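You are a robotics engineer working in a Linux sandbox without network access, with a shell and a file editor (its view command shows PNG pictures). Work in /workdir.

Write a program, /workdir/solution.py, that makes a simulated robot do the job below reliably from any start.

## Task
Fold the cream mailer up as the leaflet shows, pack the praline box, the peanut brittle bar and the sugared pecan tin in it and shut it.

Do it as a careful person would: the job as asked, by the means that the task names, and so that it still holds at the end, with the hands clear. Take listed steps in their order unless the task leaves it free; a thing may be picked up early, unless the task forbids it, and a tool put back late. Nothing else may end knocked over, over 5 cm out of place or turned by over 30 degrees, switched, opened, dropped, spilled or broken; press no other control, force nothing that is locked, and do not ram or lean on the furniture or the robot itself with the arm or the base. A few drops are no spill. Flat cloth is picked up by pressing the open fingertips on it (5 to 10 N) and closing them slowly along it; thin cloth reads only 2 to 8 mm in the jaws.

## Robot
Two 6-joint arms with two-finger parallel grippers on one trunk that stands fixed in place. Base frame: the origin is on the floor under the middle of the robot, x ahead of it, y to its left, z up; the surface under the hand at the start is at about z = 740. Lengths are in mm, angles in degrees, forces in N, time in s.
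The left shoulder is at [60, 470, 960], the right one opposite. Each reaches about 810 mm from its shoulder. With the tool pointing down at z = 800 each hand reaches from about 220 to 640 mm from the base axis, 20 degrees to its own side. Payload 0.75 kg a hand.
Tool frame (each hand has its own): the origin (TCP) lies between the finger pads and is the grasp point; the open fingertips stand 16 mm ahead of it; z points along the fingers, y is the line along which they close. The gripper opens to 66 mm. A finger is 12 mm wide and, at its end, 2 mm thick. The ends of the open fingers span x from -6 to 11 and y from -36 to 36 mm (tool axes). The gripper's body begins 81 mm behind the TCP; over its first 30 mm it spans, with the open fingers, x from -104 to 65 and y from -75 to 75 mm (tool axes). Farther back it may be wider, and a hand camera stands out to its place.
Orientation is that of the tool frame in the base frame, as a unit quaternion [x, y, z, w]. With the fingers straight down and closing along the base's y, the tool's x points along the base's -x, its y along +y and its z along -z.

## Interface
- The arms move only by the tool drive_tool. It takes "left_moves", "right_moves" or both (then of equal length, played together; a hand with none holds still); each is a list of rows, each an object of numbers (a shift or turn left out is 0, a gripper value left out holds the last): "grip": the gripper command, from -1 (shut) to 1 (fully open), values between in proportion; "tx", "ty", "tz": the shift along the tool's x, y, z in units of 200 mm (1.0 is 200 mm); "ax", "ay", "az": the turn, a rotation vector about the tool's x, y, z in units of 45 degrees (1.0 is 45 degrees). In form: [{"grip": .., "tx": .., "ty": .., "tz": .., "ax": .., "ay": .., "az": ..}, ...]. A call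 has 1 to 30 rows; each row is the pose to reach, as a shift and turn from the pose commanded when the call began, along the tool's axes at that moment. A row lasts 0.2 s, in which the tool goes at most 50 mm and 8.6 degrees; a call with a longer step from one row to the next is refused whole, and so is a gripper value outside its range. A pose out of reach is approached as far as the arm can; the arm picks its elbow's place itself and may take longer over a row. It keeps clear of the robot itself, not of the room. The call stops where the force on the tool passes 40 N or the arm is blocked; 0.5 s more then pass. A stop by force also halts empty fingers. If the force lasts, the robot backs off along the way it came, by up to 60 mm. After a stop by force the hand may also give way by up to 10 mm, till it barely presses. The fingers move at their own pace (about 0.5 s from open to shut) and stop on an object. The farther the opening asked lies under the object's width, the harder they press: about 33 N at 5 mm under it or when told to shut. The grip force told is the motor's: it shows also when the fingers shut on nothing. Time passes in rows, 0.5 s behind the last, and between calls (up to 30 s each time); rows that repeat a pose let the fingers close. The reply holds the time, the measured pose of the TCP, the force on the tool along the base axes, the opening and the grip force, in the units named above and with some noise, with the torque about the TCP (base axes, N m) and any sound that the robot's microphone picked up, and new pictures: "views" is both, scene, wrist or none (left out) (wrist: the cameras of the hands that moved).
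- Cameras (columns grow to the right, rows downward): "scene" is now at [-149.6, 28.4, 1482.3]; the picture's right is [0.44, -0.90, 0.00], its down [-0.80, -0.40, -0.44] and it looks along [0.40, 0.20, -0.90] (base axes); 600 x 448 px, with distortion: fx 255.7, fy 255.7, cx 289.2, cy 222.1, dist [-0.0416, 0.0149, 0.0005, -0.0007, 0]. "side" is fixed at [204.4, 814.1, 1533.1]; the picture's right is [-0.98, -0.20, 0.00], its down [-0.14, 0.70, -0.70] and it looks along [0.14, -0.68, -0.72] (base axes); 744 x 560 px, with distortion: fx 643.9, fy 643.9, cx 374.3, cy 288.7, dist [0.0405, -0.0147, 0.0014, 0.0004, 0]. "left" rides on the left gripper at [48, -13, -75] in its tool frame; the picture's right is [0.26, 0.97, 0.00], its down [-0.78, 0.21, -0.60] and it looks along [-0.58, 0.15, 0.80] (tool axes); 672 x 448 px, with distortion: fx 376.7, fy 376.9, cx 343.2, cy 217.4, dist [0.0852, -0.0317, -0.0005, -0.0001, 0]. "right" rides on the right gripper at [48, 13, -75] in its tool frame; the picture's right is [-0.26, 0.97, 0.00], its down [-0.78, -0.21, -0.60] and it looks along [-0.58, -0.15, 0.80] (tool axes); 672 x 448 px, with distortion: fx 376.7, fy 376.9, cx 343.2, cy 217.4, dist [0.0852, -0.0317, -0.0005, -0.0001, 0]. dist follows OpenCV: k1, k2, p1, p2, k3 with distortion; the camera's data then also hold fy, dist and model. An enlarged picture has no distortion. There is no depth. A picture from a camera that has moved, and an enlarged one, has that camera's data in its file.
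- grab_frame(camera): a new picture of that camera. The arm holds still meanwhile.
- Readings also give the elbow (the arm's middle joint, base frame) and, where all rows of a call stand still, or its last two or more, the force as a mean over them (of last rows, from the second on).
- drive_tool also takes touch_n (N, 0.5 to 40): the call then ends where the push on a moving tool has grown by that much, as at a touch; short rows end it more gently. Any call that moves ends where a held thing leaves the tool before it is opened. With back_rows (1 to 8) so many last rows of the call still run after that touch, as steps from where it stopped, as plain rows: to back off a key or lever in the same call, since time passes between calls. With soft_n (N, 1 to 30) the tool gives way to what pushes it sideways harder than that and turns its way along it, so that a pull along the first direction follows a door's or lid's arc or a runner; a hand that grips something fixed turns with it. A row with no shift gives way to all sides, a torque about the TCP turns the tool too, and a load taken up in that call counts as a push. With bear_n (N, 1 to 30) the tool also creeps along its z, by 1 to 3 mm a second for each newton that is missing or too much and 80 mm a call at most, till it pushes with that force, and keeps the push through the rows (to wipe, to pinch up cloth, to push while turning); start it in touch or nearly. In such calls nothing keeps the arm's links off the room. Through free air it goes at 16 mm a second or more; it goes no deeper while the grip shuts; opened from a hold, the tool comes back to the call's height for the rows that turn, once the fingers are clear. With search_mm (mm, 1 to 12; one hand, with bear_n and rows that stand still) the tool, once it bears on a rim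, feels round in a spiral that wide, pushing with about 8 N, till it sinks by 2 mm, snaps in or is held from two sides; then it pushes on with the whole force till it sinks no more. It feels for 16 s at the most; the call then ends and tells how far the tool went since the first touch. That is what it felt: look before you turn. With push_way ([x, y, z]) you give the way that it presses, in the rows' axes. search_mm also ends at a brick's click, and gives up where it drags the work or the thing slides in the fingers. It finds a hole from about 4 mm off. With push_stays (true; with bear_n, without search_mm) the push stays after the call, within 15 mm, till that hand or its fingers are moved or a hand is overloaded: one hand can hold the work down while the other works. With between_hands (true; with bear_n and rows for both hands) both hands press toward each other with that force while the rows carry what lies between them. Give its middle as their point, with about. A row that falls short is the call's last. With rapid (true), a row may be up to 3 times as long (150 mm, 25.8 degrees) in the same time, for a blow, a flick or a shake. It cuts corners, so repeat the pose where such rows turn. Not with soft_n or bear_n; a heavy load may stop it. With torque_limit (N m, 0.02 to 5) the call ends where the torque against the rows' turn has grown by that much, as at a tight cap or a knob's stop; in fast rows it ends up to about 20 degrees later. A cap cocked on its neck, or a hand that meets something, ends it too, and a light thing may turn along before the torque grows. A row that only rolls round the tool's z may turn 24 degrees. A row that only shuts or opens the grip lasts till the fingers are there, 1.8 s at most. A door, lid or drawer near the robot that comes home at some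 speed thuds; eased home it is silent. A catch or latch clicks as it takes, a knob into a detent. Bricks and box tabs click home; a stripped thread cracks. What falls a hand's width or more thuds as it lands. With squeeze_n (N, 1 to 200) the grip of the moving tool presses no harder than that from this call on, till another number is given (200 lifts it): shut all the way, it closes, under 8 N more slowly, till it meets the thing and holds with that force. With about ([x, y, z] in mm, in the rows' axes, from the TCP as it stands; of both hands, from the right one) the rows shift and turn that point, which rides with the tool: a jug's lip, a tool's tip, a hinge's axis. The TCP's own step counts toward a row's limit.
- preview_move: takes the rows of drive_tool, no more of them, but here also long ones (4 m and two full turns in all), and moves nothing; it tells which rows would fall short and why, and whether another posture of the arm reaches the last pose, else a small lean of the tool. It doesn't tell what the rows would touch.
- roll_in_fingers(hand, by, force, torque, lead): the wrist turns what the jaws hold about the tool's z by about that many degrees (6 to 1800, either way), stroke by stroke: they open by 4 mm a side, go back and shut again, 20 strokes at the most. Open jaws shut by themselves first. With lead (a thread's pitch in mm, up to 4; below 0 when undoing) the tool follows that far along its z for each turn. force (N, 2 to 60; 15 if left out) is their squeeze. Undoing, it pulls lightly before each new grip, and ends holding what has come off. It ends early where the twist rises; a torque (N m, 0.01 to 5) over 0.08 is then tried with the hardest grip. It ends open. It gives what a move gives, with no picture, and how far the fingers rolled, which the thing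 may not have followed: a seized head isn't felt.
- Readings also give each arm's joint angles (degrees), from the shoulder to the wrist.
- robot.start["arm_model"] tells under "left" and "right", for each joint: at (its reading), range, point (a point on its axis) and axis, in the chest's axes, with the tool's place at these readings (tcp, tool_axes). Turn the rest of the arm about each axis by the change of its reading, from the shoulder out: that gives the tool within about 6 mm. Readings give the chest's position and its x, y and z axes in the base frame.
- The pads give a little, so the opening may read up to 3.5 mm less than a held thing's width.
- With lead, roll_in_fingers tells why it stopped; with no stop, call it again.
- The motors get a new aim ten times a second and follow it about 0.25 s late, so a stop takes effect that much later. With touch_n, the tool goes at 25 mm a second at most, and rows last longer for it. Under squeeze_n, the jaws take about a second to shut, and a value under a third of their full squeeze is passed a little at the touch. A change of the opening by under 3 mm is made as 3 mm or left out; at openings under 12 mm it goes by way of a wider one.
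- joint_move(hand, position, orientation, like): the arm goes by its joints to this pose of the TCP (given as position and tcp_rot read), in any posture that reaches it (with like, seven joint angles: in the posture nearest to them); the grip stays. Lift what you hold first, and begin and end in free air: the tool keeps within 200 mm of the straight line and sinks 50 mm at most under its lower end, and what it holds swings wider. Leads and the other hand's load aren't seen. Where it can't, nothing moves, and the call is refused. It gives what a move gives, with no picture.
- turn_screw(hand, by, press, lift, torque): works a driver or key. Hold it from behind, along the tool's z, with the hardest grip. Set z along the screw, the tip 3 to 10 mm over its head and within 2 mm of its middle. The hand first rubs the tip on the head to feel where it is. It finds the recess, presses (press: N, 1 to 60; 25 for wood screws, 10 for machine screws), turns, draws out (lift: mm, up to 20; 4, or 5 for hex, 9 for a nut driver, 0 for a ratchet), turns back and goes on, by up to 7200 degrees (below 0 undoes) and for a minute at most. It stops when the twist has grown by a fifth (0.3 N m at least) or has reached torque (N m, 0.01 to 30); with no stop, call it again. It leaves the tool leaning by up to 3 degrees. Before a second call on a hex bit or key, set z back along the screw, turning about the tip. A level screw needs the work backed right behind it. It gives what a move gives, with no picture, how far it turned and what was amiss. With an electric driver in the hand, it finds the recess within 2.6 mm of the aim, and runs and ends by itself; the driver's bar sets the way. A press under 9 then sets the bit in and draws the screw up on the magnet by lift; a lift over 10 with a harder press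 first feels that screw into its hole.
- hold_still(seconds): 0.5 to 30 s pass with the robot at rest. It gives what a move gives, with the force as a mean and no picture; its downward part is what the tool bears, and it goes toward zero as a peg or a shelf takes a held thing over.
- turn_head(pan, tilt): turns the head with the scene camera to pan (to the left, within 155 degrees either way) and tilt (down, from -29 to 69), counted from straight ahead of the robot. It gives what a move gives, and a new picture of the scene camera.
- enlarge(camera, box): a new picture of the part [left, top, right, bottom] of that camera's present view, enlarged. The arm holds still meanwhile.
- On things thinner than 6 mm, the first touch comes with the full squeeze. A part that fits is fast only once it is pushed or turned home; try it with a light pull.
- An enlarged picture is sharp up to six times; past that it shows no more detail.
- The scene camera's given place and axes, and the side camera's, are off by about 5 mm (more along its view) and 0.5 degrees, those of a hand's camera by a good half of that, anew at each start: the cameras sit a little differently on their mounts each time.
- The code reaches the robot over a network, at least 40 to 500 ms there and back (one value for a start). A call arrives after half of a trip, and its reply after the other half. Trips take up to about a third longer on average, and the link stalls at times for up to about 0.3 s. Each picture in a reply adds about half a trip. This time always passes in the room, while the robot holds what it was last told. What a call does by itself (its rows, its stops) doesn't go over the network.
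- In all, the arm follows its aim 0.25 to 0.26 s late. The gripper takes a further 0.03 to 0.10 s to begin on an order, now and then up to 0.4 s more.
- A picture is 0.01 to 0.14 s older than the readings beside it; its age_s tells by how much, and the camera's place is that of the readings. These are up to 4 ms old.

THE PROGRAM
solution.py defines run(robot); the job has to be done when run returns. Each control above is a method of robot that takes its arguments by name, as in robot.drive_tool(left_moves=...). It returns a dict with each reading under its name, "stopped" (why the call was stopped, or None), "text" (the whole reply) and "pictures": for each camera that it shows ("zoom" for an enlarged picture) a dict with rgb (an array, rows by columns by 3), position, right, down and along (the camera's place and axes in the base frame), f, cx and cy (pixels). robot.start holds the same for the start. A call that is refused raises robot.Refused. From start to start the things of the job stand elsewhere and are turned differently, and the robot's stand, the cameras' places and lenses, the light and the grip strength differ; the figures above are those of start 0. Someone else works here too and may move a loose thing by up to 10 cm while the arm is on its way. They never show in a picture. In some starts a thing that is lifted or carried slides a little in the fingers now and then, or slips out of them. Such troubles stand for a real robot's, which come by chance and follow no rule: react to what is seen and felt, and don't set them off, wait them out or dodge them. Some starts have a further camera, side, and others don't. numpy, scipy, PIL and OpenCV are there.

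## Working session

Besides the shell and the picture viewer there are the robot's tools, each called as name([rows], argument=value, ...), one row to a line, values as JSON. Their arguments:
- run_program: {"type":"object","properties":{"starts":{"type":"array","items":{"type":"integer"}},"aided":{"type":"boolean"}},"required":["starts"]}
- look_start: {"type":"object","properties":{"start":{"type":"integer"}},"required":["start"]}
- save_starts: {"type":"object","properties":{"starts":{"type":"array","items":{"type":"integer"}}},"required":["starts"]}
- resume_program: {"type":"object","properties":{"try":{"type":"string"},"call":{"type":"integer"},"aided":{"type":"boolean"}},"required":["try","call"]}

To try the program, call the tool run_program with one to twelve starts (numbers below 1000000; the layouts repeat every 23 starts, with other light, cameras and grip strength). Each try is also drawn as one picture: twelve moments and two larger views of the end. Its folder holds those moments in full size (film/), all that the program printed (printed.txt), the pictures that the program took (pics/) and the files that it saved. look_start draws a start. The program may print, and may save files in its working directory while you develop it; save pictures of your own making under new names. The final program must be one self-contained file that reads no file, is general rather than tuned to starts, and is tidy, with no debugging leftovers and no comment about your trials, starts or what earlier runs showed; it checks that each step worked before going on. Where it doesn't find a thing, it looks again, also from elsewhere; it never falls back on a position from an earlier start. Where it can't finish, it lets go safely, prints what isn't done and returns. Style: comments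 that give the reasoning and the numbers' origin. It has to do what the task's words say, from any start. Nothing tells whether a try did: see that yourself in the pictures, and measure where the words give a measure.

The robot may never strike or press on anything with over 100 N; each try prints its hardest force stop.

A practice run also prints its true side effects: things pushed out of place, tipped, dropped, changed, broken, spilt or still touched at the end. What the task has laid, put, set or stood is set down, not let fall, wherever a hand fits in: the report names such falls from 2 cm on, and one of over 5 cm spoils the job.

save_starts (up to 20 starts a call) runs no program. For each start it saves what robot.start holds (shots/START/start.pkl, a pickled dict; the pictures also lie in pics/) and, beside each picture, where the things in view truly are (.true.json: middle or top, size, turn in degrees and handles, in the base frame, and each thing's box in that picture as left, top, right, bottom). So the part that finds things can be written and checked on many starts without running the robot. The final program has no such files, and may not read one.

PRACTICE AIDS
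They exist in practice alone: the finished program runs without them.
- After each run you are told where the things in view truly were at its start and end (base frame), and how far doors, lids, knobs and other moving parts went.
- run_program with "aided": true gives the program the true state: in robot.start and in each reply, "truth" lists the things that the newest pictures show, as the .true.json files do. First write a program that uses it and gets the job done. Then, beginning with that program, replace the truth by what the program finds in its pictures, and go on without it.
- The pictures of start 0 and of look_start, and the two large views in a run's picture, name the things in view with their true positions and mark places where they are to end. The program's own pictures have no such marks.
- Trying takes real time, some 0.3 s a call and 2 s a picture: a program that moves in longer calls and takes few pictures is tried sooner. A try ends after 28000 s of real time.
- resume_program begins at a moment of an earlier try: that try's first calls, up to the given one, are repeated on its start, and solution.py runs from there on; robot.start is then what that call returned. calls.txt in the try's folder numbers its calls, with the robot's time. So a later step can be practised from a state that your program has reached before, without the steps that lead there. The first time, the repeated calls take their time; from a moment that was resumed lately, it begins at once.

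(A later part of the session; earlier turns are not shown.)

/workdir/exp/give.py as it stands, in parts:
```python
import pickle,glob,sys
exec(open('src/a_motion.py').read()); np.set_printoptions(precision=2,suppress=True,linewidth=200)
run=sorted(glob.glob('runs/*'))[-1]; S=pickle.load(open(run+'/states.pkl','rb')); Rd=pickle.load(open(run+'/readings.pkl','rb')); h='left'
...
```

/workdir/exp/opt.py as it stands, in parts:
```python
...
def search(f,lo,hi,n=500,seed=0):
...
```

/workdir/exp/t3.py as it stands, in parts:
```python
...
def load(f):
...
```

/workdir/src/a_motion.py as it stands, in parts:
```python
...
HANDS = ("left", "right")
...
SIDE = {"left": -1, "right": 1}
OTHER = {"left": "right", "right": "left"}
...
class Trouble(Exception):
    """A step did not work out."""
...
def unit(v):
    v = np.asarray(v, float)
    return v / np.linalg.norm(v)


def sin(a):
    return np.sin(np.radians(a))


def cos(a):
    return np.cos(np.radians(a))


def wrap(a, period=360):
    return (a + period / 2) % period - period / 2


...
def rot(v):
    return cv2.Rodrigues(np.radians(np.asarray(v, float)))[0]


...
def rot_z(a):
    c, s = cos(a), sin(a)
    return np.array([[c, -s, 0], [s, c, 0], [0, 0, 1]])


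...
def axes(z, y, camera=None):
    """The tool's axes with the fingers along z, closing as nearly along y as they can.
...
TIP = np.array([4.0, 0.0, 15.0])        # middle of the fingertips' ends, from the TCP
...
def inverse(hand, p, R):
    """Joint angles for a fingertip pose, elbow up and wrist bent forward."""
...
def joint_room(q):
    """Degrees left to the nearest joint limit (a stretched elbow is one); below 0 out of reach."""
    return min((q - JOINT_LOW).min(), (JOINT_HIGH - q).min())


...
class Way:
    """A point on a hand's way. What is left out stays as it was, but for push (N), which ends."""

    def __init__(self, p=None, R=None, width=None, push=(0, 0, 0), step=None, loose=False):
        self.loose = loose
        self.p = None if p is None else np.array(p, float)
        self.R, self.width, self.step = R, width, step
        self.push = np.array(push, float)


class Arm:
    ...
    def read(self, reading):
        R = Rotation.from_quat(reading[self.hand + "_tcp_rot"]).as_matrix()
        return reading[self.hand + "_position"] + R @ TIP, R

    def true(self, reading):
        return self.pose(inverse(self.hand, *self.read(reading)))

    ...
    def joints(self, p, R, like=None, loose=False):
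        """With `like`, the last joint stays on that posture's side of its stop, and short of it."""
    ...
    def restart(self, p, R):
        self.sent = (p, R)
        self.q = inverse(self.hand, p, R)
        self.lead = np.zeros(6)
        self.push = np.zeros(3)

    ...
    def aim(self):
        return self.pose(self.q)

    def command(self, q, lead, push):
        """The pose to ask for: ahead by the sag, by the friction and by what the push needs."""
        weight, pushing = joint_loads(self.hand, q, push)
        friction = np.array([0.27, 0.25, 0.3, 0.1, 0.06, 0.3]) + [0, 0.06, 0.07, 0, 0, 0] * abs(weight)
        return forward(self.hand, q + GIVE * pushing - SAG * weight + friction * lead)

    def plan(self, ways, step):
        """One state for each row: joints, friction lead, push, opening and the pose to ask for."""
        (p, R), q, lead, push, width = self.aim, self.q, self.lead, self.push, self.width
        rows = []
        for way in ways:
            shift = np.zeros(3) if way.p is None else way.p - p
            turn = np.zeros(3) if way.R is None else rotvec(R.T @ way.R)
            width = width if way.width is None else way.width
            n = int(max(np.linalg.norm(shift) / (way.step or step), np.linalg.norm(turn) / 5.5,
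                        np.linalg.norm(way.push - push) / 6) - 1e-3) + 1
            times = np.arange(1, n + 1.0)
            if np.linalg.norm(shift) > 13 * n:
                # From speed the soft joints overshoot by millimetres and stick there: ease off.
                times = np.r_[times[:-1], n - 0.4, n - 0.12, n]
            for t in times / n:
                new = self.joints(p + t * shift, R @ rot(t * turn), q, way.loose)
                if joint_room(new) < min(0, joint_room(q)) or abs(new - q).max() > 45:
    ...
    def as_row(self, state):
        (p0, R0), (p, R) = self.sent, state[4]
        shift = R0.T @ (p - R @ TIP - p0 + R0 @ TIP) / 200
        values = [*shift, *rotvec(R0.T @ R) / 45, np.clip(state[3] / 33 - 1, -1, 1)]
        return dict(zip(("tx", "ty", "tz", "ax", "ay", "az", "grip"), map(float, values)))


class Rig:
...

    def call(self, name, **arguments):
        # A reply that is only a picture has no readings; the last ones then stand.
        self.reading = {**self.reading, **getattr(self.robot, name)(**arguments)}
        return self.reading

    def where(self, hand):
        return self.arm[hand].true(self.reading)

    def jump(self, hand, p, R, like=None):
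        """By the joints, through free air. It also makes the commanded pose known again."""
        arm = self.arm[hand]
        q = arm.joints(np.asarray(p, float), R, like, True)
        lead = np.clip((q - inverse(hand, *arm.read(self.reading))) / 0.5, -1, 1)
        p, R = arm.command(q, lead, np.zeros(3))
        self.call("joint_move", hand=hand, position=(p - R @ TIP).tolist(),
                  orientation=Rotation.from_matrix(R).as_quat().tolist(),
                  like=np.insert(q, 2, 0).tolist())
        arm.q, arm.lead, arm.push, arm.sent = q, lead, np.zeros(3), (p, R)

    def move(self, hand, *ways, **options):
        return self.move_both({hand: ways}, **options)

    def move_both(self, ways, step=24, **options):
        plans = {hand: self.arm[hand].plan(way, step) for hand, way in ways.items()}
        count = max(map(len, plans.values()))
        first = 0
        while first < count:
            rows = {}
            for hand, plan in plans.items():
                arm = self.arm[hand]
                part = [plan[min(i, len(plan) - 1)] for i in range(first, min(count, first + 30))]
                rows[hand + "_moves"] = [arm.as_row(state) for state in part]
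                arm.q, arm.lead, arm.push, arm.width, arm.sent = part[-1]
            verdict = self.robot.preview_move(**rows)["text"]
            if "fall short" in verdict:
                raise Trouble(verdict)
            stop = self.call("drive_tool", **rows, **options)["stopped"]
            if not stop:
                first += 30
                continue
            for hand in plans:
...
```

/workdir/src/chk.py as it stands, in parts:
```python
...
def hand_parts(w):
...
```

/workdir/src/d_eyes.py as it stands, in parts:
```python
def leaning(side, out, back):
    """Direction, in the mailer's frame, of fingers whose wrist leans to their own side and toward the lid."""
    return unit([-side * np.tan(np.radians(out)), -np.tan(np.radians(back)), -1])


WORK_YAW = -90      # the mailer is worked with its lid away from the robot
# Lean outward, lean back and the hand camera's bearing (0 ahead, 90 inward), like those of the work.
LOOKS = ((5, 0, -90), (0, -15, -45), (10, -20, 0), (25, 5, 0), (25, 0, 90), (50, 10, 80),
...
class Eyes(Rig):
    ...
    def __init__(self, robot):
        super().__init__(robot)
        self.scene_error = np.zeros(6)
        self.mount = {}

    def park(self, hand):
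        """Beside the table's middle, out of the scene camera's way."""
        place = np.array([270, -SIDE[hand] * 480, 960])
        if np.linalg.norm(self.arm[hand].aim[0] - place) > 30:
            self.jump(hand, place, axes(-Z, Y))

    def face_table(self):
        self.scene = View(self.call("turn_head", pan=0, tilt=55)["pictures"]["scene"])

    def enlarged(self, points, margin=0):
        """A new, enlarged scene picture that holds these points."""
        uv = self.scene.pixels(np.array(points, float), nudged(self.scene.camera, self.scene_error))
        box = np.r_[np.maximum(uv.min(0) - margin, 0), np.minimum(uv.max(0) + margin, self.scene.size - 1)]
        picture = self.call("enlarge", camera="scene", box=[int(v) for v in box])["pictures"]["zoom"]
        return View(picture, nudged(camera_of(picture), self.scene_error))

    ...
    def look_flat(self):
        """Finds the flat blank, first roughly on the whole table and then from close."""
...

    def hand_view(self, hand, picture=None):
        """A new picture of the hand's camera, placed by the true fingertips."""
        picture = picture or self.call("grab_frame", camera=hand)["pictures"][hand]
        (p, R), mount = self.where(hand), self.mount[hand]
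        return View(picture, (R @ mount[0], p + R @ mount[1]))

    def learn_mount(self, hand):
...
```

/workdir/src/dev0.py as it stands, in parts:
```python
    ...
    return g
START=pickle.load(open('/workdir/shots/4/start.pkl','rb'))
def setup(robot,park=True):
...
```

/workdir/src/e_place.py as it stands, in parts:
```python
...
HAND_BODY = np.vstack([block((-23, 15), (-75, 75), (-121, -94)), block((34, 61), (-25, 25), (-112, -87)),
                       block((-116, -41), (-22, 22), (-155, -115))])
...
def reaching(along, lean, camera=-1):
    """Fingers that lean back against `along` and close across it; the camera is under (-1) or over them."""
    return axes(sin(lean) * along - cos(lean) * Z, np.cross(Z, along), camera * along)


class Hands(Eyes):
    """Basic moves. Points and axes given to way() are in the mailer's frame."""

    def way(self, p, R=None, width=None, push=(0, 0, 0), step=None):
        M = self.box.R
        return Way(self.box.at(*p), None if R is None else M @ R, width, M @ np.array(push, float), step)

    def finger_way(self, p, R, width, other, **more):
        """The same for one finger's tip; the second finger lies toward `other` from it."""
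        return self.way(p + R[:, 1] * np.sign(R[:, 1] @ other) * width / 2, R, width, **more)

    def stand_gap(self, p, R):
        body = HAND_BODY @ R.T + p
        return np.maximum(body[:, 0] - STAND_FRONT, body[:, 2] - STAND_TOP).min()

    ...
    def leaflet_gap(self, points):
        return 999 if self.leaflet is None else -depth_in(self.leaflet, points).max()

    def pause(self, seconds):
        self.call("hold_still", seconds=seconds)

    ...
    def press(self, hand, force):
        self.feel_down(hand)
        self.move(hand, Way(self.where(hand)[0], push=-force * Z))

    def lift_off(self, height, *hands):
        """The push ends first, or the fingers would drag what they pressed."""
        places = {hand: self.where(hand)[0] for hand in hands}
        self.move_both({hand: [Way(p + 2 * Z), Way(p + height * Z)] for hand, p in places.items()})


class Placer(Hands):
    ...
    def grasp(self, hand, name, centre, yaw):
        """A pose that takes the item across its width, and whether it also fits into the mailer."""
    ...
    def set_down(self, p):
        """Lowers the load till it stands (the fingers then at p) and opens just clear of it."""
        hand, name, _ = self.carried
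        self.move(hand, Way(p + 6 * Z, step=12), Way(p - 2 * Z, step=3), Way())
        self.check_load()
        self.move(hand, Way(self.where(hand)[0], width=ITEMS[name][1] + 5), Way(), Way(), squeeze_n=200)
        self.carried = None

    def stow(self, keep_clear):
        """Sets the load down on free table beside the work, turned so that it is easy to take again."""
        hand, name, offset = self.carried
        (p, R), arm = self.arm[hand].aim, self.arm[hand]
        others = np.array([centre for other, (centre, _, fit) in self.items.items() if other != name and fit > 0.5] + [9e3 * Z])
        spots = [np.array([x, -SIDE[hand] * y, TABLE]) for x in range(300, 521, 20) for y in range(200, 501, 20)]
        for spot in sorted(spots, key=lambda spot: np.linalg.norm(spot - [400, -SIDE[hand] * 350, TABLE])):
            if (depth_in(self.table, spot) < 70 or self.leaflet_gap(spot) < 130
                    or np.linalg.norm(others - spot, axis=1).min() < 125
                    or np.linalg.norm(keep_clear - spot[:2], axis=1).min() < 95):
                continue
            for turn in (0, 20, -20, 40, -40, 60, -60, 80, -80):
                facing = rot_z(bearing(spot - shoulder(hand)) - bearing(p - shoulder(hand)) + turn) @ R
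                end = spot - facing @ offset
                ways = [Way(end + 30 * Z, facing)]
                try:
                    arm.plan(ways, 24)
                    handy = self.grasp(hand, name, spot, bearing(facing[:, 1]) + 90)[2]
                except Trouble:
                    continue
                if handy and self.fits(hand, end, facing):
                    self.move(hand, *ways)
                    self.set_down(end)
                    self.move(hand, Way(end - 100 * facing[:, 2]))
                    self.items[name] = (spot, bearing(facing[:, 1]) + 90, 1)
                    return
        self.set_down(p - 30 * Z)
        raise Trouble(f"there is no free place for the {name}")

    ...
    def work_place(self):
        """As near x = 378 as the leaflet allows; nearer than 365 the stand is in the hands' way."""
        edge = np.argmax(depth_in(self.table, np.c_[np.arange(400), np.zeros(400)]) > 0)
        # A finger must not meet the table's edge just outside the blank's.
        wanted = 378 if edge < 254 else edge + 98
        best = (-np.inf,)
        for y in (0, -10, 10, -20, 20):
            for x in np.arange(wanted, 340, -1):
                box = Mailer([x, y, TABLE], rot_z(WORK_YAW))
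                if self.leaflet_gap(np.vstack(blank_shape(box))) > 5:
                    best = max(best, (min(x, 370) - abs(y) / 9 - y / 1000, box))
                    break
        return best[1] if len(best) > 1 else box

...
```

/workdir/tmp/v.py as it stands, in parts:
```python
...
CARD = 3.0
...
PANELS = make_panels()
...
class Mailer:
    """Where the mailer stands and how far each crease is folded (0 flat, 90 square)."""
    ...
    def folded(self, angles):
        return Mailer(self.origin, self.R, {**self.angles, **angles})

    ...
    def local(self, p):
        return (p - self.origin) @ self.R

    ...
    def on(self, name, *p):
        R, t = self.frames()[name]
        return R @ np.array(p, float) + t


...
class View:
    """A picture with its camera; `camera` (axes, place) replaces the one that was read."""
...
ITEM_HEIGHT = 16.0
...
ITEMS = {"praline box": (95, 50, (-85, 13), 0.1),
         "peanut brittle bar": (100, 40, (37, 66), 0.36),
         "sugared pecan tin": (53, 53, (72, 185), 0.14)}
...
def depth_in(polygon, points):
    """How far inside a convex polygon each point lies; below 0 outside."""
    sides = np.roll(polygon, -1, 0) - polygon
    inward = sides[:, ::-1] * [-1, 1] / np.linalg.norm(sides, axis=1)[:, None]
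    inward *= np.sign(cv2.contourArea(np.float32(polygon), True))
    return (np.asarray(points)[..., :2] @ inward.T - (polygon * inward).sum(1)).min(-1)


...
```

```bash
cd /workdir; cat src/d_shut.py; ls exp; cat sheet.py
```

```text
ITEMS = {"praline box": (95, 50), "peanut brittle bar": (100, 40), "sugared pecan tin": (53, 53)}


def hold_top(self, hand, force=30):
    s = SIDE[hand]
    self.enter(hand, self.way([s * 90, -15, 74], axes(leaning(s, 30, 0), Y, -s * X), 44), 100)
    self.press(hand, force)
    self.look('top held', False); show(self, hand, self.box); self.near(hand, 'top', [('t', hand + ' top'), ('t', hand + ' outer'), ('t', hand + ' inner')], back=90)


def lean_back(self, hand, angle=60):
    s = SIDE[hand]
    R = self.box.R @ axes(leaning(s, 30, -25), Y, -s * X)
    tip = lambda a, off=0: Way(self.box.folded({'back': a}).on('tuck', s * 10, 232, CARD + 4 + off), R, 0, step=14)
    self.enter(hand, tip(90, 10), 200)
    self.move(hand, *[tip(a) for a in (80, 70, angle)], Way(), Way())
    self.look('leant', False); self.near(hand, 'leant', back=angle)
    self.move(hand, tip(80, 10))
    self.look('left', False)


def pack(self, hand, name, layer):
    s = SIDE[hand]
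    self.call('grab_frame', camera='scene')
    t = [t for t in (START_TRUTH if DRY else self.reading['truth']) if t['name'] == name][0]
    c, (length, width) = np.r_[t['centre'][:2], 744.5], ITEMS[name]
    away = unit((c - shoulder(hand)) * [1, 1, 0])
    along = rot_z(t['yaw']) @ X if length > width else away
    along = along * np.sign(along @ away)
    lean = np.interp(np.linalg.norm((c - shoulder(hand))[:2]), (540, 620), (10, 20))
    R = axes(sin(lean) * along - cos(lean) * Z, np.cross(Z, along), along)
    c = c + 5.5 * sin(lean) * Z
    self.jump(hand, c + 90 * Z, R)
    self.move(hand, Way(c + 25 * Z, width=66), Way(c, step=10))
    self.move(hand, Way(width=0), Way(), Way(), squeeze_n=5)
    print('gripped', self.reading[hand + '_width'], self.reading[hand + '_grasp_force'])
    self.move(hand, Way(c + 110 * Z))
    R = axes(leaning(s, lean, 0), Y, -s * X)
    y, z = (12, 7, 7)[layer], c[2] - 740 + CARD + 16 * layer
    self.jump(hand, self.box.at(s * 200, -10, 130), self.box.R @ R)
    self.move(hand, self.way([0, -10, 110]), self.way([0, y, 80]), self.way([0, y, z + 8], step=12))
    self.near(hand, 'packing')
    self.look('over', False); show(self, hand, self.box)
    self.move(hand, self.way([0, y, z - 2], step=3), Way())
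    self.look('down'); show(self, hand, self.box)
    self.move(hand, Way(self.where(hand)[0], width=width + 4), Way(), Way(), squeeze_n=200)
    self.near(hand, 'open')
    self.move(hand, self.way([0, y, 80], step=12), self.way([0, 0, 100]), self.way([s * 230, 0, 130]))
    self.look('packed')
    if not DRY: print([(t['name'], self.box.local(np.array(t['centre'])), t['yaw'], t['tilt']) for t in self.reading['truth'] if t['name'] in ITEMS])


def crease_tuck(self, hand, angle=100):
    s = SIDE[hand]
    rest = self.box.angles['back']

    def grip(a, back, off=0, width=None):
        A, t = self.box.folded({'back': back, 'tuck': a}).frames()['tuck']
        z = -s * sin(80) * X - cos(80) * Y
        return Way(A @ (np.array([s * 42, 218, CARD / 2]) - off * z) + t, A @ axes(z, Z, Y), width, step=14)

    self.enter(hand, grip(0, rest, 60, 50), 170)
    self.move(hand, grip(0, rest, 0), Way(width=0), Way(), Way())
    self.look('pinched', False); show(self, hand, self.box)
    for part in ((10, 20, 30), (45, 60), (75, 90, angle)):
        self.move(hand, *[grip(a, np.interp(a, (0, 40), (rest, 90))) for a in part])
        self.look(part[-1], False); show(self, hand, self.box); self.near(hand, part[-1], ['tuck'], back=82, tuck=part[-1])
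    self.call('hold_still', seconds=3)
    self.move(hand, *[grip(a, 90) for a in (90, 78, 66)], Way(width=30), Way(), grip(60, 90, 60))
    self.move(hand, Way(self.box.at(s * 230, 40, 160), loose=True))
    self.look('creased')


def fold_wing(self, hand):
    s, name = SIDE[hand], hand + ' wing'
    rest = self.box.angles['back']

    def tip(a, back=None, off=0, out=0, force=0):
        back = 89
        F = self.box.folded({'back': back, name: a}).frames()
        (A, t), L = F[name], F['lid'][0]
        R = L @ axes(-s * cos(15) * X - sin(15) * Y, Z, -Y)
        p = A @ [s * (122 + out), 154, -off - np.interp(a, (0, 25, 90, 180), (7, 2, 1.5, 0))] + t
        width = 66 if a <= 90 else min(66, (p - F['lid'][1]) @ L[:, 2] + np.interp(a, (90, 130, 175), (22, 4, 0)))
        return Way(p - width / 2 * L[:, 2], R, width, force * (A[:, 2] - 0.6 * (a < 50) * s * A[:, 0] - 0.5 * (a < 130) * L[:, 1]), step=8)

    rest = self.box.angles[name]
    away = tip(rest - 10, None, 8, 45)
    self.move(hand, Way(away.p + 35 * Z, away.R, 66), away, tip(rest - 10, None, 4))
    self.near(hand, 'wing start', back=90)
    for part in ((rest, 45, 60, 75, 90), (105, 120, 135), (145, 155, 165, 172)):
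        self.move(hand, *[tip(a, force=np.interp(a, (40, 90, 130, 150), (1, 2.5, 3, 0))) for a in part])
        self.look(part[-1], False); show(self, hand, self.box); self.near(hand, part[-1], [('t', name)], back=86, **{name: part[-1]})
    self.move(hand, Way(width=0), Way(), Way(), squeeze_n=12)
    self.call('hold_still', seconds=4)
    self.look('flat'); show(self, hand, self.box)
    self.move(hand, *[tip(a) for a in (160, 145, 130, 115, 100)], tip(90, off=30), squeeze_n=200)
    self.move(hand, Way(self.box.at(s * 230, 30, 130), loose=True))
    self.look('wing')


def close_lid(self, hand):
    s = SIDE[hand]
    rest = self.box.angles['back']
    R = self.box.R @ axes(leaning(s, 35, 0), Y, s * X)

    def tip(a, back=90, off=0, force=0):
        A, t = self.box.folded({'back': back, 'lid': a}).frames()['lid']
        p = A @ [-s * 20, 174, -off - np.interp(a, (0, 24, 48), (14, 8, 1))] + t
        return Way(p, R, 0, force * (A[:, 2] - 0.5 * (a < 40) * A[:, 1]), step=8)

    self.enter(hand, tip(0, rest, 12), 215)
    self.move(hand, tip(0, rest), tip(0))
    for part in ((8, 16, 24), (32, 40, 48), (56, 64)):
        self.move(hand, *[tip(a, force=np.interp(a, (16, 32), (5, 2))) for a in part])
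        self.look(part[-1], False); show(self, hand, self.box); self.near(hand, part[-1], [('t', 'lid')], back=90, lid=part[-1])
    self.call('hold_still', seconds=3)
    self.move(hand, *[tip(a) for a in (52, 40, 30)], Way(tip(30).p + 40 * Z))
    self.look('lid bent')


def tuck_in(self, hand):
    s, ex = SIDE[hand], self.box.R[:, 0]

    def facing(y):
        down = np.cross(y, ex)
        return axes(cos(12) * down - sin(12) * s * ex, y, s * ex), down

    def vee(lid, tuck, up=0, off=0, on_lid=0, on_tuck=0):
        F = self.box.folded({'back': 90, 'lid': lid, 'tuck': tuck}).frames()
        (L, l), (T, t) = F['lid'], F['tuck']
        A, B = L @ [-s * 15, 165, -off] + l, T @ [-s * 15, 227, 0] + t
        R, down = facing(unit(A - B))
        return Way((A + B) / 2 - (up + 1.2) * down, R, np.linalg.norm(A - B), on_lid * L[:, 2] + on_tuck * T[:, 2], step=5)

    def press(lid, width=66, up=0, force=4):
        L, l = self.box.folded({'back': 90, 'lid': lid}).frames()['lid']
        y = self.box.R @ rot(np.interp(lid, (62, 80), (24, 0)) * X) @ Y
        R, down = facing(y)
        return Way(L @ [-s * 15, 165, 0] + l - width / 2 * y - (up + 1.2) * down, R, width, force * L[:, 2], step=5)

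    tuck = self.box.angles['tuck']
    self.move(hand, vee(38, tuck, 30, 3), vee(38, tuck, 8, 3))
    for part in (((40, tuck, 0, 3, 0, 1), (41, 68, 0, 3, 0, 3), (42, 80, 0, 3, 0, 4)), ((42, 92, 0, 3, 0, 5), (42, 104, 0, 2, 0, 6), (43, 116, 0, 0, 1, 7)), ((50, 116, 0, 0, 2.5, 7), (56, 116, 0, 0, 3, 7), (62, 115, 0, 0, 3, 7))):
        self.move(hand, *[vee(*a) for a in part], Way(push=vee(*part[-1]).push))
        self.look(part[-1], False); show(self, hand, self.box); self.near(hand, part[-1], [('t', 'lid'), ('t', 'tuck')], back=90, lid=part[-1][0], tuck=part[-1][1])
    self.move(hand, press(62, 46), press(62, 56), press(64))
    self.look('tucked', False); show(self, hand, self.box)
    for part in ((70, 78), (84, 90), (93,)):
        self.move(hand, *[press(a) for a in part])
        self.look(part[-1], False); show(self, hand, self.box)
    self.call('hold_still', seconds=10)
    self.look('held', False)
    self.move(hand, press(86, force=0), press(86, up=40, force=0))
    self.look('shut')


def crease_wing(self, hand):
    s, name = SIDE[hand], hand + ' wing'
    z = -s * cos(55) * X - sin(55) * Y

    def grip(a, off=0, width=None):
        A, t = self.box.folded({name: a}).frames()[name]
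        return Way(A @ (np.array([s * 102, 148, CARD / 2]) - off * z) + t, A @ axes(z, Z, -Y), width, step=14)

    self.enter(hand, grip(0, 50, 40), 160)
    self.move(hand, grip(0), Way(width=0), Way(), Way())
    self.look('pinched', False); show(self, hand, self.box)
    for part in ((10, 20, 30), (45, 58)):
        self.move(hand, *[grip(a) for a in part])
        self.look(part[-1], False); show(self, hand, self.box); self.near(hand, part[-1], [name], **{name: part[-1]})
    self.move(hand, *[grip(a) for a in (45, 34)], Way(width=24), Way(), grip(30, 50))
    self.look('creased', False)


for f in (hold_top, lean_back, pack, crease_tuck, fold_wing, close_lid, tuck_in, crease_wing): setattr(Job, f.__name__, f)
import json
START_TRUTH = json.load(open('/workdir/shots/4/pics/000_scene.true.json'))['things']
boxtrace.py
e1.py
e10.py
e11.py
e12.py
e13.py
e14.py
e15.py
e16.py
e17.py
e18.py
e19.py
e2.py
e20.py
e21.py
e22.py
e23.py
e24.py
e25.py
e3.py
e4.py
e5.py
e6.py
e7.py
e8.py
e9.py
flat.py
give.py
o1.py
opt.py
t1.py
t2.py
t3.py
t4.py
t5.py
t6.py
top.py
trace.py
import sys,glob,cv2,numpy as np
# usage: sheet.py [run|-] pattern cols width [first last]
run=sorted(glob.glob('/workdir/runs/*'))[-1] if sys.argv[1]=='-' else glob.glob(f'/workdir/runs/{int(sys.argv[1]):03d}_*')[0]
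fs=sorted(glob.glob(f'{run}/{sys.argv[2]}')); cols=int(sys.argv[3]); w=int(sys.argv[4]); h=w*3//4
if len(sys.argv)>5: fs=eval('fs['+sys.argv[5]+']') if ':' in sys.argv[5] else [fs[int(i)] for i in sys.argv[5].split(',')]
ims=[]
for f in fs:
    im=cv2.resize(cv2.imread(f),(w,h),interpolation=cv2.INTER_AREA); cv2.putText(im,f.split('/')[-1][:-4],(3,16),0,.55,(0,255,0),2); ims.append(im)
while len(ims)%cols: ims.append(ims[0]*0)
cv2.imwrite('/workdir/tmp/a.png',np.vstack([np.hstack(ims[i:i+cols]) for i in range(0,len(ims),cols)])); print(run,len(fs))
```

```bash
cd /workdir; for i in 17 18 19 20 21 22 23 24; do echo "--- e$i"; cat exp/e$i.py; done; ls runs | tail -12; ls runs/057_start4 runs/058_start4; ls runs/057_start4/pics | head -20; ls tmp | head -50
```

```text
--- e17
def run(robot):
    g=begin(robot,31,80)
    hand='left'; s=-1; holder='right'
    g.move(holder, g.way([-s * 20, 23, CARD + 8], axes(leaning(-s, 34, 17), Y, s * X),width=0))
    g.press(holder, 24)
    g.look('moved')
    g.push_front(hand)
--- e18
def run(robot):
    g=begin(robot,36,128)
    g.fold_back('left')
--- e19
def run(robot):
    g=begin(robot)
    goal=Mailer([394,0,740],rot_z(-90))
    g.move('right',g.way([200,0,100]))
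    for i in range(2):
        g.drag('right',goal); g.look('dragged')
    g.leave('right',50)
    g.bend_back('left')
    g.fold_front('left')
    if DRY: g.box=g.box.folded({'front':85})
    g.fold_back('left')
--- e20
def run(robot):
    g=begin(robot,37,150)
    g.box=g.box.folded({'back':82,'lid':1})
    g.leave('left')
    g.hold_floor('left')
    g.look('held')
    g.fold_ear('right','back',True)
    g.fold_ear('right','front',False)
--- e21
def run(robot):
    g=begin(robot,38,193)
    for wall,end in (('front',-1),('back',1)):
        w=20 if end>0 else 3; R=axes(np.array([-sin(51)*cos(w),-end*sin(51)*sin(w),-cos(51)]),X,-Y)
        def tip(a,x=82,f=0):
            A,t=g.box.folded({wall:a}).frames()[wall]
            return Way(A@[x,end*(44+(50 if end<0 else 32)),-6.5]+t,g.box.R@R,0,f*A[:,2],step=10)
        a0=g.box.angles[wall]
        g.move('right',tip(a0-12,120),tip(a0-12)); g.near('right',wall)
        for a in (90,100):
            g.move('right',tip(a0),tip(a,f=2)); g.look(a,False)
            g.move('right',tip(a0-8)); g.look('back',True)
        g.move('right',tip(a0-12,120))
--- e22
def run(robot):
    g=begin(robot,44,247)
    g.roll_side('right')
--- e23
def run(robot):
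    g=begin(robot,52,441)
    g.look(); b=g.box
    g.jump('left',[330,350,950],axes(-Z,Y)); g.jump('right',[330,-350,950],axes(-Z,Y))
    g.call('grab_frame',camera='scene'); snap(g,b.at(0,30,90),'scene',w=100); snap(g,b.at(0,30,90),w=85)
    for p,z,cam in (([150,-90,130],[-.6,.8,-.1],Z),([190,130,150],[-1,-.1,-.2],Y),([120,-150,70],[-.7,.6,-.3],Z)):
        z=unit(z); R=b.R@axes(z,np.cross(z,cam),cam)
        try: g.jump('right',b.at(*p),R); g.call('grab_frame',camera='right')
        except Exception as e: print(e)
--- e24
def run(robot):
    g=begin(robot,56,623)
    g.look()
    g.tuck_in('left')
    g.leave('left',130); g.leave('right',130)
    g.call('hold_still',seconds=5)
    g.look('end'); snap(g,g.box.at(0,0,40),'scene',w=90)
052_start4
053_start4
054_start4
055_start4
056_start4
057_start4
058_start0
058_start13
058_start21
058_start4
058_start8
058_start9
runs/057_start4:
calls.txt
film
film.png
pics
printed.txt
readings.pkl
solution.py
states.pkl

runs/058_start4:
cal.pkl
calls.txt
film
film.png
pics
printed.txt
solution.py
691_scene.json
691_scene.png
692_scene.json
692_scene.png
712_scene.json
712_scene.png
718_scene.json
718_scene.png
719_zoom.json
719_zoom.png
a.png
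b.png
cal.pkl
d.py
fits.pkl
give.npy
log.pkl
o1.py
readings.pkl
states.pkl
v.py
```

```bash
cd /workdir; cat exp/t1.py exp/t6.py; cat runs/057_start4/printed.txt | tail -40
```

```text
import sys,time; sys.path.insert(0,'/workdir/tmp')
from v import *
import pickle,json
np.set_printoptions(precision=1,suppress=True,linewidth=200)
ims=[]
def overlay(view,box,camera=None):
    im=np.ascontiguousarray(view.rgb[...,::-1].astype('u1')); im[view.dark>0]=(90,0,0)
    px,n,s=mailer_outline(view,lambda x:(box,camera or view.camera))([0])
    for p,k in zip(px([0]),s): cv2.circle(im,tuple(np.int32(p*16)),20,(0,0,255) if k else (0,200,0),-1,cv2.LINE_AA,4)
    return im
if __name__=='__main__':
  for n in range(23):
    st=pickle.load(open(f'shots/{n}/start.pkl','rb'))
    T={t['name']:t for t in json.load(open(f'shots/{n}/pics/000_scene.true.json'))['things']}['cream mailer']
    t0=time.time(); v=View(st['pictures']['scene']); b,q=find_blank(v); o=[n,b.origin[:2]-T['centre'][:2],round(wrap(b.yaw-T['yaw']),1),round(q,2),round(time.time()-t0,2)]
    for h in HANDS:
        w=View(st['pictures'][h]); x,C,f,s=align(w,mailer_outline(w,lambda x:(b,nudged(w.camera,x))),[3,3,3,10,10,10,.5],(60,40,24,12,6,4))
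        o+=['|',x,round(f),s,np.sqrt(np.diag(C))[3:6]]
        if n in (0,8,9,13,16,21): ims.append(overlay(w,b,nudged(w.camera,x)))
    print(*o)
  cv2.imwrite('tmp/a.png',cv2.resize(np.vstack([np.hstack(ims[i:i+4]) for i in (0,4,8)]),None,fx=.7,fy=.7,interpolation=cv2.INTER_AREA))
import sys,time,glob; sys.path.insert(0,'/workdir/tmp')
from v import *
import pickle,json
np.set_printoptions(precision=1,suppress=True,linewidth=200)
ims=[]
L=[(int(f.split('start')[1].split('/')[0]),pickle.load(open(f,'rb'))['wide']) for f in sorted(glob.glob('runs/058*/cal.pkl'))]
if len(sys.argv)>1: L=[(n,pickle.load(open(f'shots/{n}/start.pkl','rb'))['pictures']['scene']) for n in range(23)]
for n,pic in L:
    T={t['name']:t for c in ('side','left','right','scene') for f in glob.glob(f'shots/{n%23}/pics/000_{c}.true.json') for t in json.load(open(f))['things']}
    v=View(pic); b,_=find_blank(v); m=T['cream mailer']
    bt=Mailer(m['centre'][:2]+[740],rot_z(m['yaw'])); v0=v.camera
    v.camera=(v0[0],v0[1]+bt.origin-b.origin); x=align(v,mailer_outline(v,lambda x:(bt,nudged(v0,x))),[.5,.5,.5,4,4,7,.5],(16,8,4,4))[0]; v.camera=nudged(v0,x)
    t0=time.time(); table,leaf=find_table(v,bt); o=[n]
    plan=Plan((150,-700),(900,700),2.3); im=np.ascontiguousarray(plan.seen(v,v.rgb)[...,::-1].astype('u1'))
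    dr=lambda P,c:cv2.polylines(im,[np.int32((P[:,::-1]-plan.low[::-1])/plan.cell)],True,c,1)
    dr(table,(0,255,0)); dr(leaf,(255,0,0))
    for k in ITEMS:
        c,yaw,fit=find_item(v,k,(170,-600),(760,600)); dr(item_outline(k,yaw)+c[:2],(255,255,0))
        o+=['|',c[:2]-T[k]['centre'][:2],round(wrap(yaw-T[k]['yaw'],180)) if 'tin' not in k else '',round(float(fit),2)] if k in T else ['| ?']
    xs=np.arange(150,900); o+=["foot",[int(xs[np.argmax(depth_in(leaf,np.c_[xs,xs*0+y])>0)]) for y in (-90,-50,0,50,90)],"edge",[int(xs[np.argmax(depth_in(table,np.c_[xs,xs*0+y])>0)]) for y in (-300,0,300)]]; print(*(o[:1]+o[-4:] if len(sys.argv)>1 else o)); ims.append(im[::-1,::-1])
ims=ims[:6] if len(sys.argv)<2 else [ims[i] for i in eval(sys.argv[1])]
cv2.imwrite('tmp/a.png',np.vstack([np.hstack(ims[i:i+3]) for i in range(0,len(ims),3)]))
  #624  t777 [375.1  -2.6] -92.8  f=90 b~91 D=33 K=56 lo=90 lT=82 li=98 lfe~89 lbe~89 lW=102 ro~90 rT=90 ri=90 rfe~89 rbe~89 rW=102
  #628 (42, 80, 0, 3, 0, 4) t782 [375.1  -2.6] -92.8  f=90 b~90 D=42 K=84
  #628  l [ 15.  -17.3 108.3] err [-0.  -0.1 -3.3] F [5. 3. 2.] w 52.2
  #630 (43, 116, 0, 0, 1, 7) t784 [375.3  -2.6] -92.9  f=90 b~87 D=47 K=115
  #630  l [ 14.2  -9.9 101.8] err [-0.8  1.5 -0.5] F [ 2. -2.  3.] w 36.3
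  #632 (62, 115, 0, 0, 3, 7) t787 [375.3  -2.5] -92.9  f=90 b~88 D=64 K=115
  #632  l [ 14.1 -20.6  82.9] err [-0.9  0.3  0.6] F [-2. -4.  4.] w 36.3
  #634 tucked t789 [375.2  -2.6] -92.9  f=88 b~91 D=56 K=109
  #634  l [ 13.5 -33.   81. ] err [-1.5  5.4  0.5] F [-1.  2.  1.] w 65.9
  #636 78 t791 [375.2  -2.7] -92.9  f=89 b~91 D=74 K=103
  #636  l [ 13.4 -41.1  77.4] err [-1.6  4.1 -0.5] F [-5. -2.  3.] w 65.9
  #638 90 t792 [375.2  -2.6] -92.9  f=89 b~91 D=88 K=92
  #638  l [ 13.4 -43.2  66.7] err [-1.6  3.5 -0.8] F [2. 3. 6.] w 65.9
  #640 93 t793 [375.2  -2.7] -92.9  f=89 b~91 D=91 K=89
  #640  l [ 13.2 -43.   64. ] err [-1.8  3.7 -0.5] F [2. 1. 5.] w 65.9
  #641 held t804 [375.2  -2.7] -92.9  f=89 b~92 D=92 K=88
  #644 shut t806 [375.2  -2.7] -92.9  f=89 b~91 D=92 K=88
  #650 end t821 [374.9  -2.3] -93.0  f=89 b~91 D=92 K=88
```

```bash
cd /workdir; mkdir -p old; git init -q 2>/dev/null; cp -r src old/src_2345; mv src/c_skills.py src/d_shut.py src/old_core.py old/
python - <<'E'
import re
s=open('src/a_motion.py').read()
a=s.index('    def call(self, name')
s=s[:a]+'''    def call(self, name, **arguments):
        try:
            reply = getattr(self.robot, name)(**arguments)
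        except self.robot.Refused as why:
            raise Trouble(f"{name} was refused: {why}")
        # A reply that is only a picture has no readings; the last ones then stand.
        self.reading = {**self.reading, **reply}
        return self.reading

    def where(self, hand):
        return self.arm[hand].true(self.reading)

    def jump(self, hand, p, R, like=None):
        """By the joints, through free air. It also makes the commanded pose known again."""
        arm = self.arm[hand]
        q = arm.joints(np.asarray(p, float), R, like, True)
        lead = np.clip((q - inverse(hand, *arm.read(self.reading))) / 0.5, -1, 1)
        p, R = arm.command(q, lead, np.zeros(3))
        stop = self.call("joint_move", hand=hand, position=(p - R @ TIP).tolist(),
                         orientation=Rotation.from_matrix(R).as_quat().tolist(),
                         like=np.insert(q, 2, 0).tolist())["stopped"]
        if stop:
            arm.restart(*arm.read(self.reading))
            raise Trouble("the arm was stopped: " + stop)
        arm.q, arm.lead, arm.push, arm.sent = q, lead, np.zeros(3), (p, R)

    def move(self, hand, *ways, **options):
        self.move_both({hand: ways}, **options)

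    def move_both(self, ways, **options):
        plans = {hand: self.arm[hand].plan(way) for hand, way in ways.items()}
        count = max(map(len, plans.values()))
        first = 0
        while first < count:
            parts = {hand: [plan[min(i, len(plan) - 1)] for i in range(first, min(count, first + 30))]
                     for hand, plan in plans.items()}
            rows = {hand + "_moves": [self.arm[hand].as_row(state) for state in part] for hand, part in parts.items()}
            # A row that falls short would end the call without a word.
            verdict = self.robot.preview_move(**rows)["text"]
            if "fall short" in verdict:
                raise Trouble(verdict)
            stop = self.call("drive_tool", **rows, **options)["stopped"]
            for hand, part in parts.items():
                arm = self.arm[hand]
                arm.q, arm.lead, arm.push, arm.width, arm.sent = part[-1]
                if stop:
                    arm.restart(*arm.read(self.reading))
            if stop and "left the tool" not in stop:
                raise Trouble("the arm was stopped: " + stop)
            # Card that yields between the fingers is reported as lost; the way then goes on.
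            first += max(int(re.search(r"row (\\d+)", stop)[1]) - 1, 0) if stop else 30
'''
s=s.replace('def plan(self, ways, step):','def plan(self, ways):').replace('(way.step or step)','way.step').replace('step=None, loose=False','step=24, loose=False')
s=s.replace('''    """A point on a hand's way. What is left out stays as it was, but for push (N), which ends."""''','''    """A point on a hand's way. What is left out stays as it was, but for push (N), which ends.

    step is the length of a row; on a loose way the hand's roll may lag where its joint ends.
    """''')
open('src/a_motion.py','w').write(s)
s=open('src/e_place.py').read()
s=s.replace('step=None','step=24').replace('arm.plan(ways, 24)','arm.plan(ways)')
s=s.replace('''                    best = max(best, (min(x, 370) - abs(y) / 9 - y / 1000, box))
''','''                    best = max(best, (min(x, 370) - abs(y) / 9, box), key=lambda choice: choice[0])
''')
s=s.replace('''    """Basic moves. Points and axes given to way() are in the mailer's frame."""
''','''    """Basic moves. Points and axes given to way() are in the mailer's frame."""

    table = leaflet = None      # their outlines
    carried = None              # hand, item, and the item's foot from the fingertips
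''')
open('src/e_place.py','w').write(s)
E
cat > src/f_fold.py <<'E'


WALL_TOP = 66.0     # height of the folded box's walls


def rolled(hand, a):
    """A side flap's three creases when its inner wall has turned by `a` from flat.

    The outer wall stops square against the ears; of the two creases above it the nearer yields first.
    """
    roll = max(a - 90, 0)
    return {hand + " outer": min(a, 90), hand + " top": np.interp(roll, (0, 90, 120, 180), (0, 80, 100, 90)),
            hand + " inner": np.interp(roll, (0, 90, 120, 180), (0, 10, 20, 90))}


class Holder(Placer):
    """One hand holds the light mailer down while the other folds it."""

    holder = (None, None)       # the hand, and what it holds

    def enter(self, hand, way, height=110):
        """Takes up the posture beside the mailer, comes in at `height` and goes down to `way`."""
        x, y, z = self.box.local(way.p)
        z = max(z, height)
        self.jump(hand, self.box.at(SIDE[hand] * 230, y, max(z + 20, 130)), way.R, self.arm[hand].joints(way.p, way.R))
        self.move(hand, Way(self.box.at(x, y, z), way.R, way.width, loose=True), way)

    def leave(self, hand, height=110, along=0):
        """Draws the hand back along its fingers, then up and out to its own side."""
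        p, R = self.where(hand)
        back = p + 2 * Z - along * R[:, 2]
        x, y, z = self.box.local(back)
        z = max(z, height)
        self.move(hand, Way(p + 2 * Z), Way(back), self.way([x, y, z]),
                  Way(self.box.at(SIDE[hand] * 230, y, max(z, 110)), loose=True))
        self.park(hand)

    def release(self):
        (hand, what), self.holder = self.holder, (None, None)
        if what == "wall":
            self.move(hand, Way(self.where(hand)[0]), Way(width=30), Way(), Way())
            self.leave(hand, 100, 45)
        elif what:
            self.leave(hand, 120 if what == "top" else 40)

    def hold(self, hand, what):
        if self.holder == (hand, what):
            return
        if self.holder == (hand, "floor") and what == "floor's back":
            self.lift_off(8, hand)      # so little that the lid's weight cannot tip the floor up
        else:
            self.release()
            self.look()
        before, self.holder = self.box, (hand, what)
        {"back": self.hold_back, "floor": self.hold_floor, "floor's back": self.hold_floor_back,
         "wall": self.hold_wall, "top": self.hold_top}[what](hand)
        self.look()
        if np.linalg.norm(self.box.origin - before.origin) > 15:
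            raise Trouble("the mailer has moved")

    def hold_back(self, hand):
        """On the back wall as it lies flat. The crease next to the holder is the one that breaks."""
        s = SIDE[hand]
        self.enter(hand, self.way([s * 42, 69, CARD + 8], axes(leaning(s, 31, 18), rot_z(s * 12) @ X, -Y), 0), 50)
        self.press(hand, 24)

    def hold_floor(self, hand):
        """Brings the raised floor down, along its arc about the back crease. Under two tips it cannot turn."""
        s = SIDE[hand]
        arc = lambda a: [s * 12, 77 - 74 * cos(a), CARD + 74 * sin(a)]
        self.enter(hand, self.way(arc(self.tilt + 12), axes(leaning(s, 38, 0), Y, s * X), 66), 120)
        self.move(hand, *[self.way(arc(a), step=8) for a in np.linspace(max(self.tilt, 6), 6, 5)])
        self.press(hand, 26)
        self.tilt = 0

    def hold_floor_back(self, hand):
        """Near the back crease, out of the way of the front wall as that is bent over."""
        s = SIDE[hand]
        R = axes(leaning(s, 28, 9), X, Y)
        if self.parked(hand):
            self.enter(hand, self.way([s * 20, 23 + self.tilt / 4, 12 + self.tilt / 3], R, 0), 130)
        self.move(hand, self.way([s * 20, 23, CARD + 8], R, 0))
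        self.press(hand, 24)
        self.tilt = 0

    def hold_wall(self, hand):
        """Pinches the front wall, sets it upright and bears down on it. This leaves the floor free."""
        s, rest = SIDE[hand], self.box.angles["front"]

        def grip(a, r, width, **more):
            R = rot((90 - a) * X) @ axes(leaning(s, 20, 0), Y, -s * X)
            p = np.array([s * (32 + 0.36 * r), -44, CARD / 2]) + r * (sin(a) * Z - cos(a) * Y)
            return self.way(p, R, width, **more)

        self.enter(hand, grip(rest, 75, 36), 90)
        self.move(hand, grip(rest, 36, 36), Way(width=0), Way(), Way(), grip(89, 36, 0, step=3))
        self.check_pinch(hand, "front wall")
        self.move(hand, Way(self.where(hand)[0], push=-14 * Z))
        self.box = self.box.folded({"front": 89})

    def hold_top(self, hand):
        """Two tips on a locked side wall, the only part that takes a firm push."""
        s = SIDE[hand]
        self.enter(hand, self.way([s * 85, -15, WALL_TOP + 10], axes(leaning(s, 30, 0), Y, -s * X), 44), 100)
        self.press(hand, 30)

    def check_pinch(self, hand, what):
        if self.reading[hand + "_width"] > 12:
            raise Trouble(f"the {hand} hand did not get the {what} by its faces")


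class Folder(Holder):
    """Folds the blank up into an open box.

    A crease is stiff till it is first broken and soft after. It then springs back to about 0.6
    of the farthest angle that it was held at, so each wall is bent over to its stop near 141.
    """

    def scoop(self, hand, hinge, inward, length, camera, angle):
        """Lifts a flat panel by friction at its edge, to `angle` about the crease through `hinge`.

        Gives the function for the finger's further way: tip(angle, radius).
        """
        # Flatter than 20 degrees the finger rides over the edge; upright it slips off.
        R = axes(sin(15) * inward - cos(15) * Z, inward, camera)

        def tip(a, r, **more):
            return self.finger_way(hinge + r * (sin(a) * Z - cos(a) * inward), R, 66, inward, **more)

        def lift(*angles):
            # Along the panel enough push for friction; across it what breaks the crease, 0.28 N m.
            fading = ((20, 60), (6.5, 2)) if abs(inward[1]) > 0.5 else ((8, 25), (6.5, 3.5))
            for a in angles:
                chord, across = cos(a) * inward - sin(a) * Z, sin(a) * inward + cos(a) * Z
                push = np.interp(a, *fading) * chord + min(a / 15, 1, 22 / a) * 280 / length * across
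                yield tip(a, length, step=1.2 + a / 6, push=push)

        start = tip(0, length + 6)
        self.enter(hand, Way(start.p + 9 * Z, start.R, 66), 50)
        if depth_in(self.table, self.box.at(*(hinge - (length + 6) * inward))) > 2:
            self.feel_down(hand)
            self.arm[hand].shift[2] -= np.clip(self.where(hand)[0][2] - start.p[2], -2, 2)
        nudge = np.degrees(7 / length)
        for again in (False, True):
            self.move(hand, tip(0, length + 4, push=-2 * Z, step=3), tip(0, length, push=-2 * Z, step=2),
                      Way(push=self.box.R @ (7.5 * inward - 3 * Z)))
            if not again:
                # The crease's friction keeps a first small lift, so the second try gets under the edge.
                self.move(hand, *lift(nudge / 4, nudge / 2, nudge))
                self.move(hand, tip(nudge / 4, length, push=3 * inward, step=2), tip(nudge / 4, length + 5, step=3))
        self.move(hand, *lift(*[a for a in (1, 2, 4, 6, 9, 12, 16, 20, 25, 30, 35, 40, 50, 60, 70, 80) if a <= angle]))
        return tip

    def crease_back(self):
        """Floor and front wall are lifted as one, which breaks the back crease."""
        self.hold("right", "back")
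        tip = self.scoop("left", np.array([-15, 44, 0]), Y, 150.3, -X, 80)
        self.pause(10)
        self.move("left", *[tip(a, 150.3, step=14) for a in (70, 60, 50, 44)], tip(40, 170))
        self.release()
        self.leave("left", 150)
        self.tilt = 38
        self.look({"back": 38})

    def crease_front(self):
        self.hold("right", "floor")
        tip = self.scoop("left", np.array([-22, -44, 0]), Y, 62.3, -X, 60)
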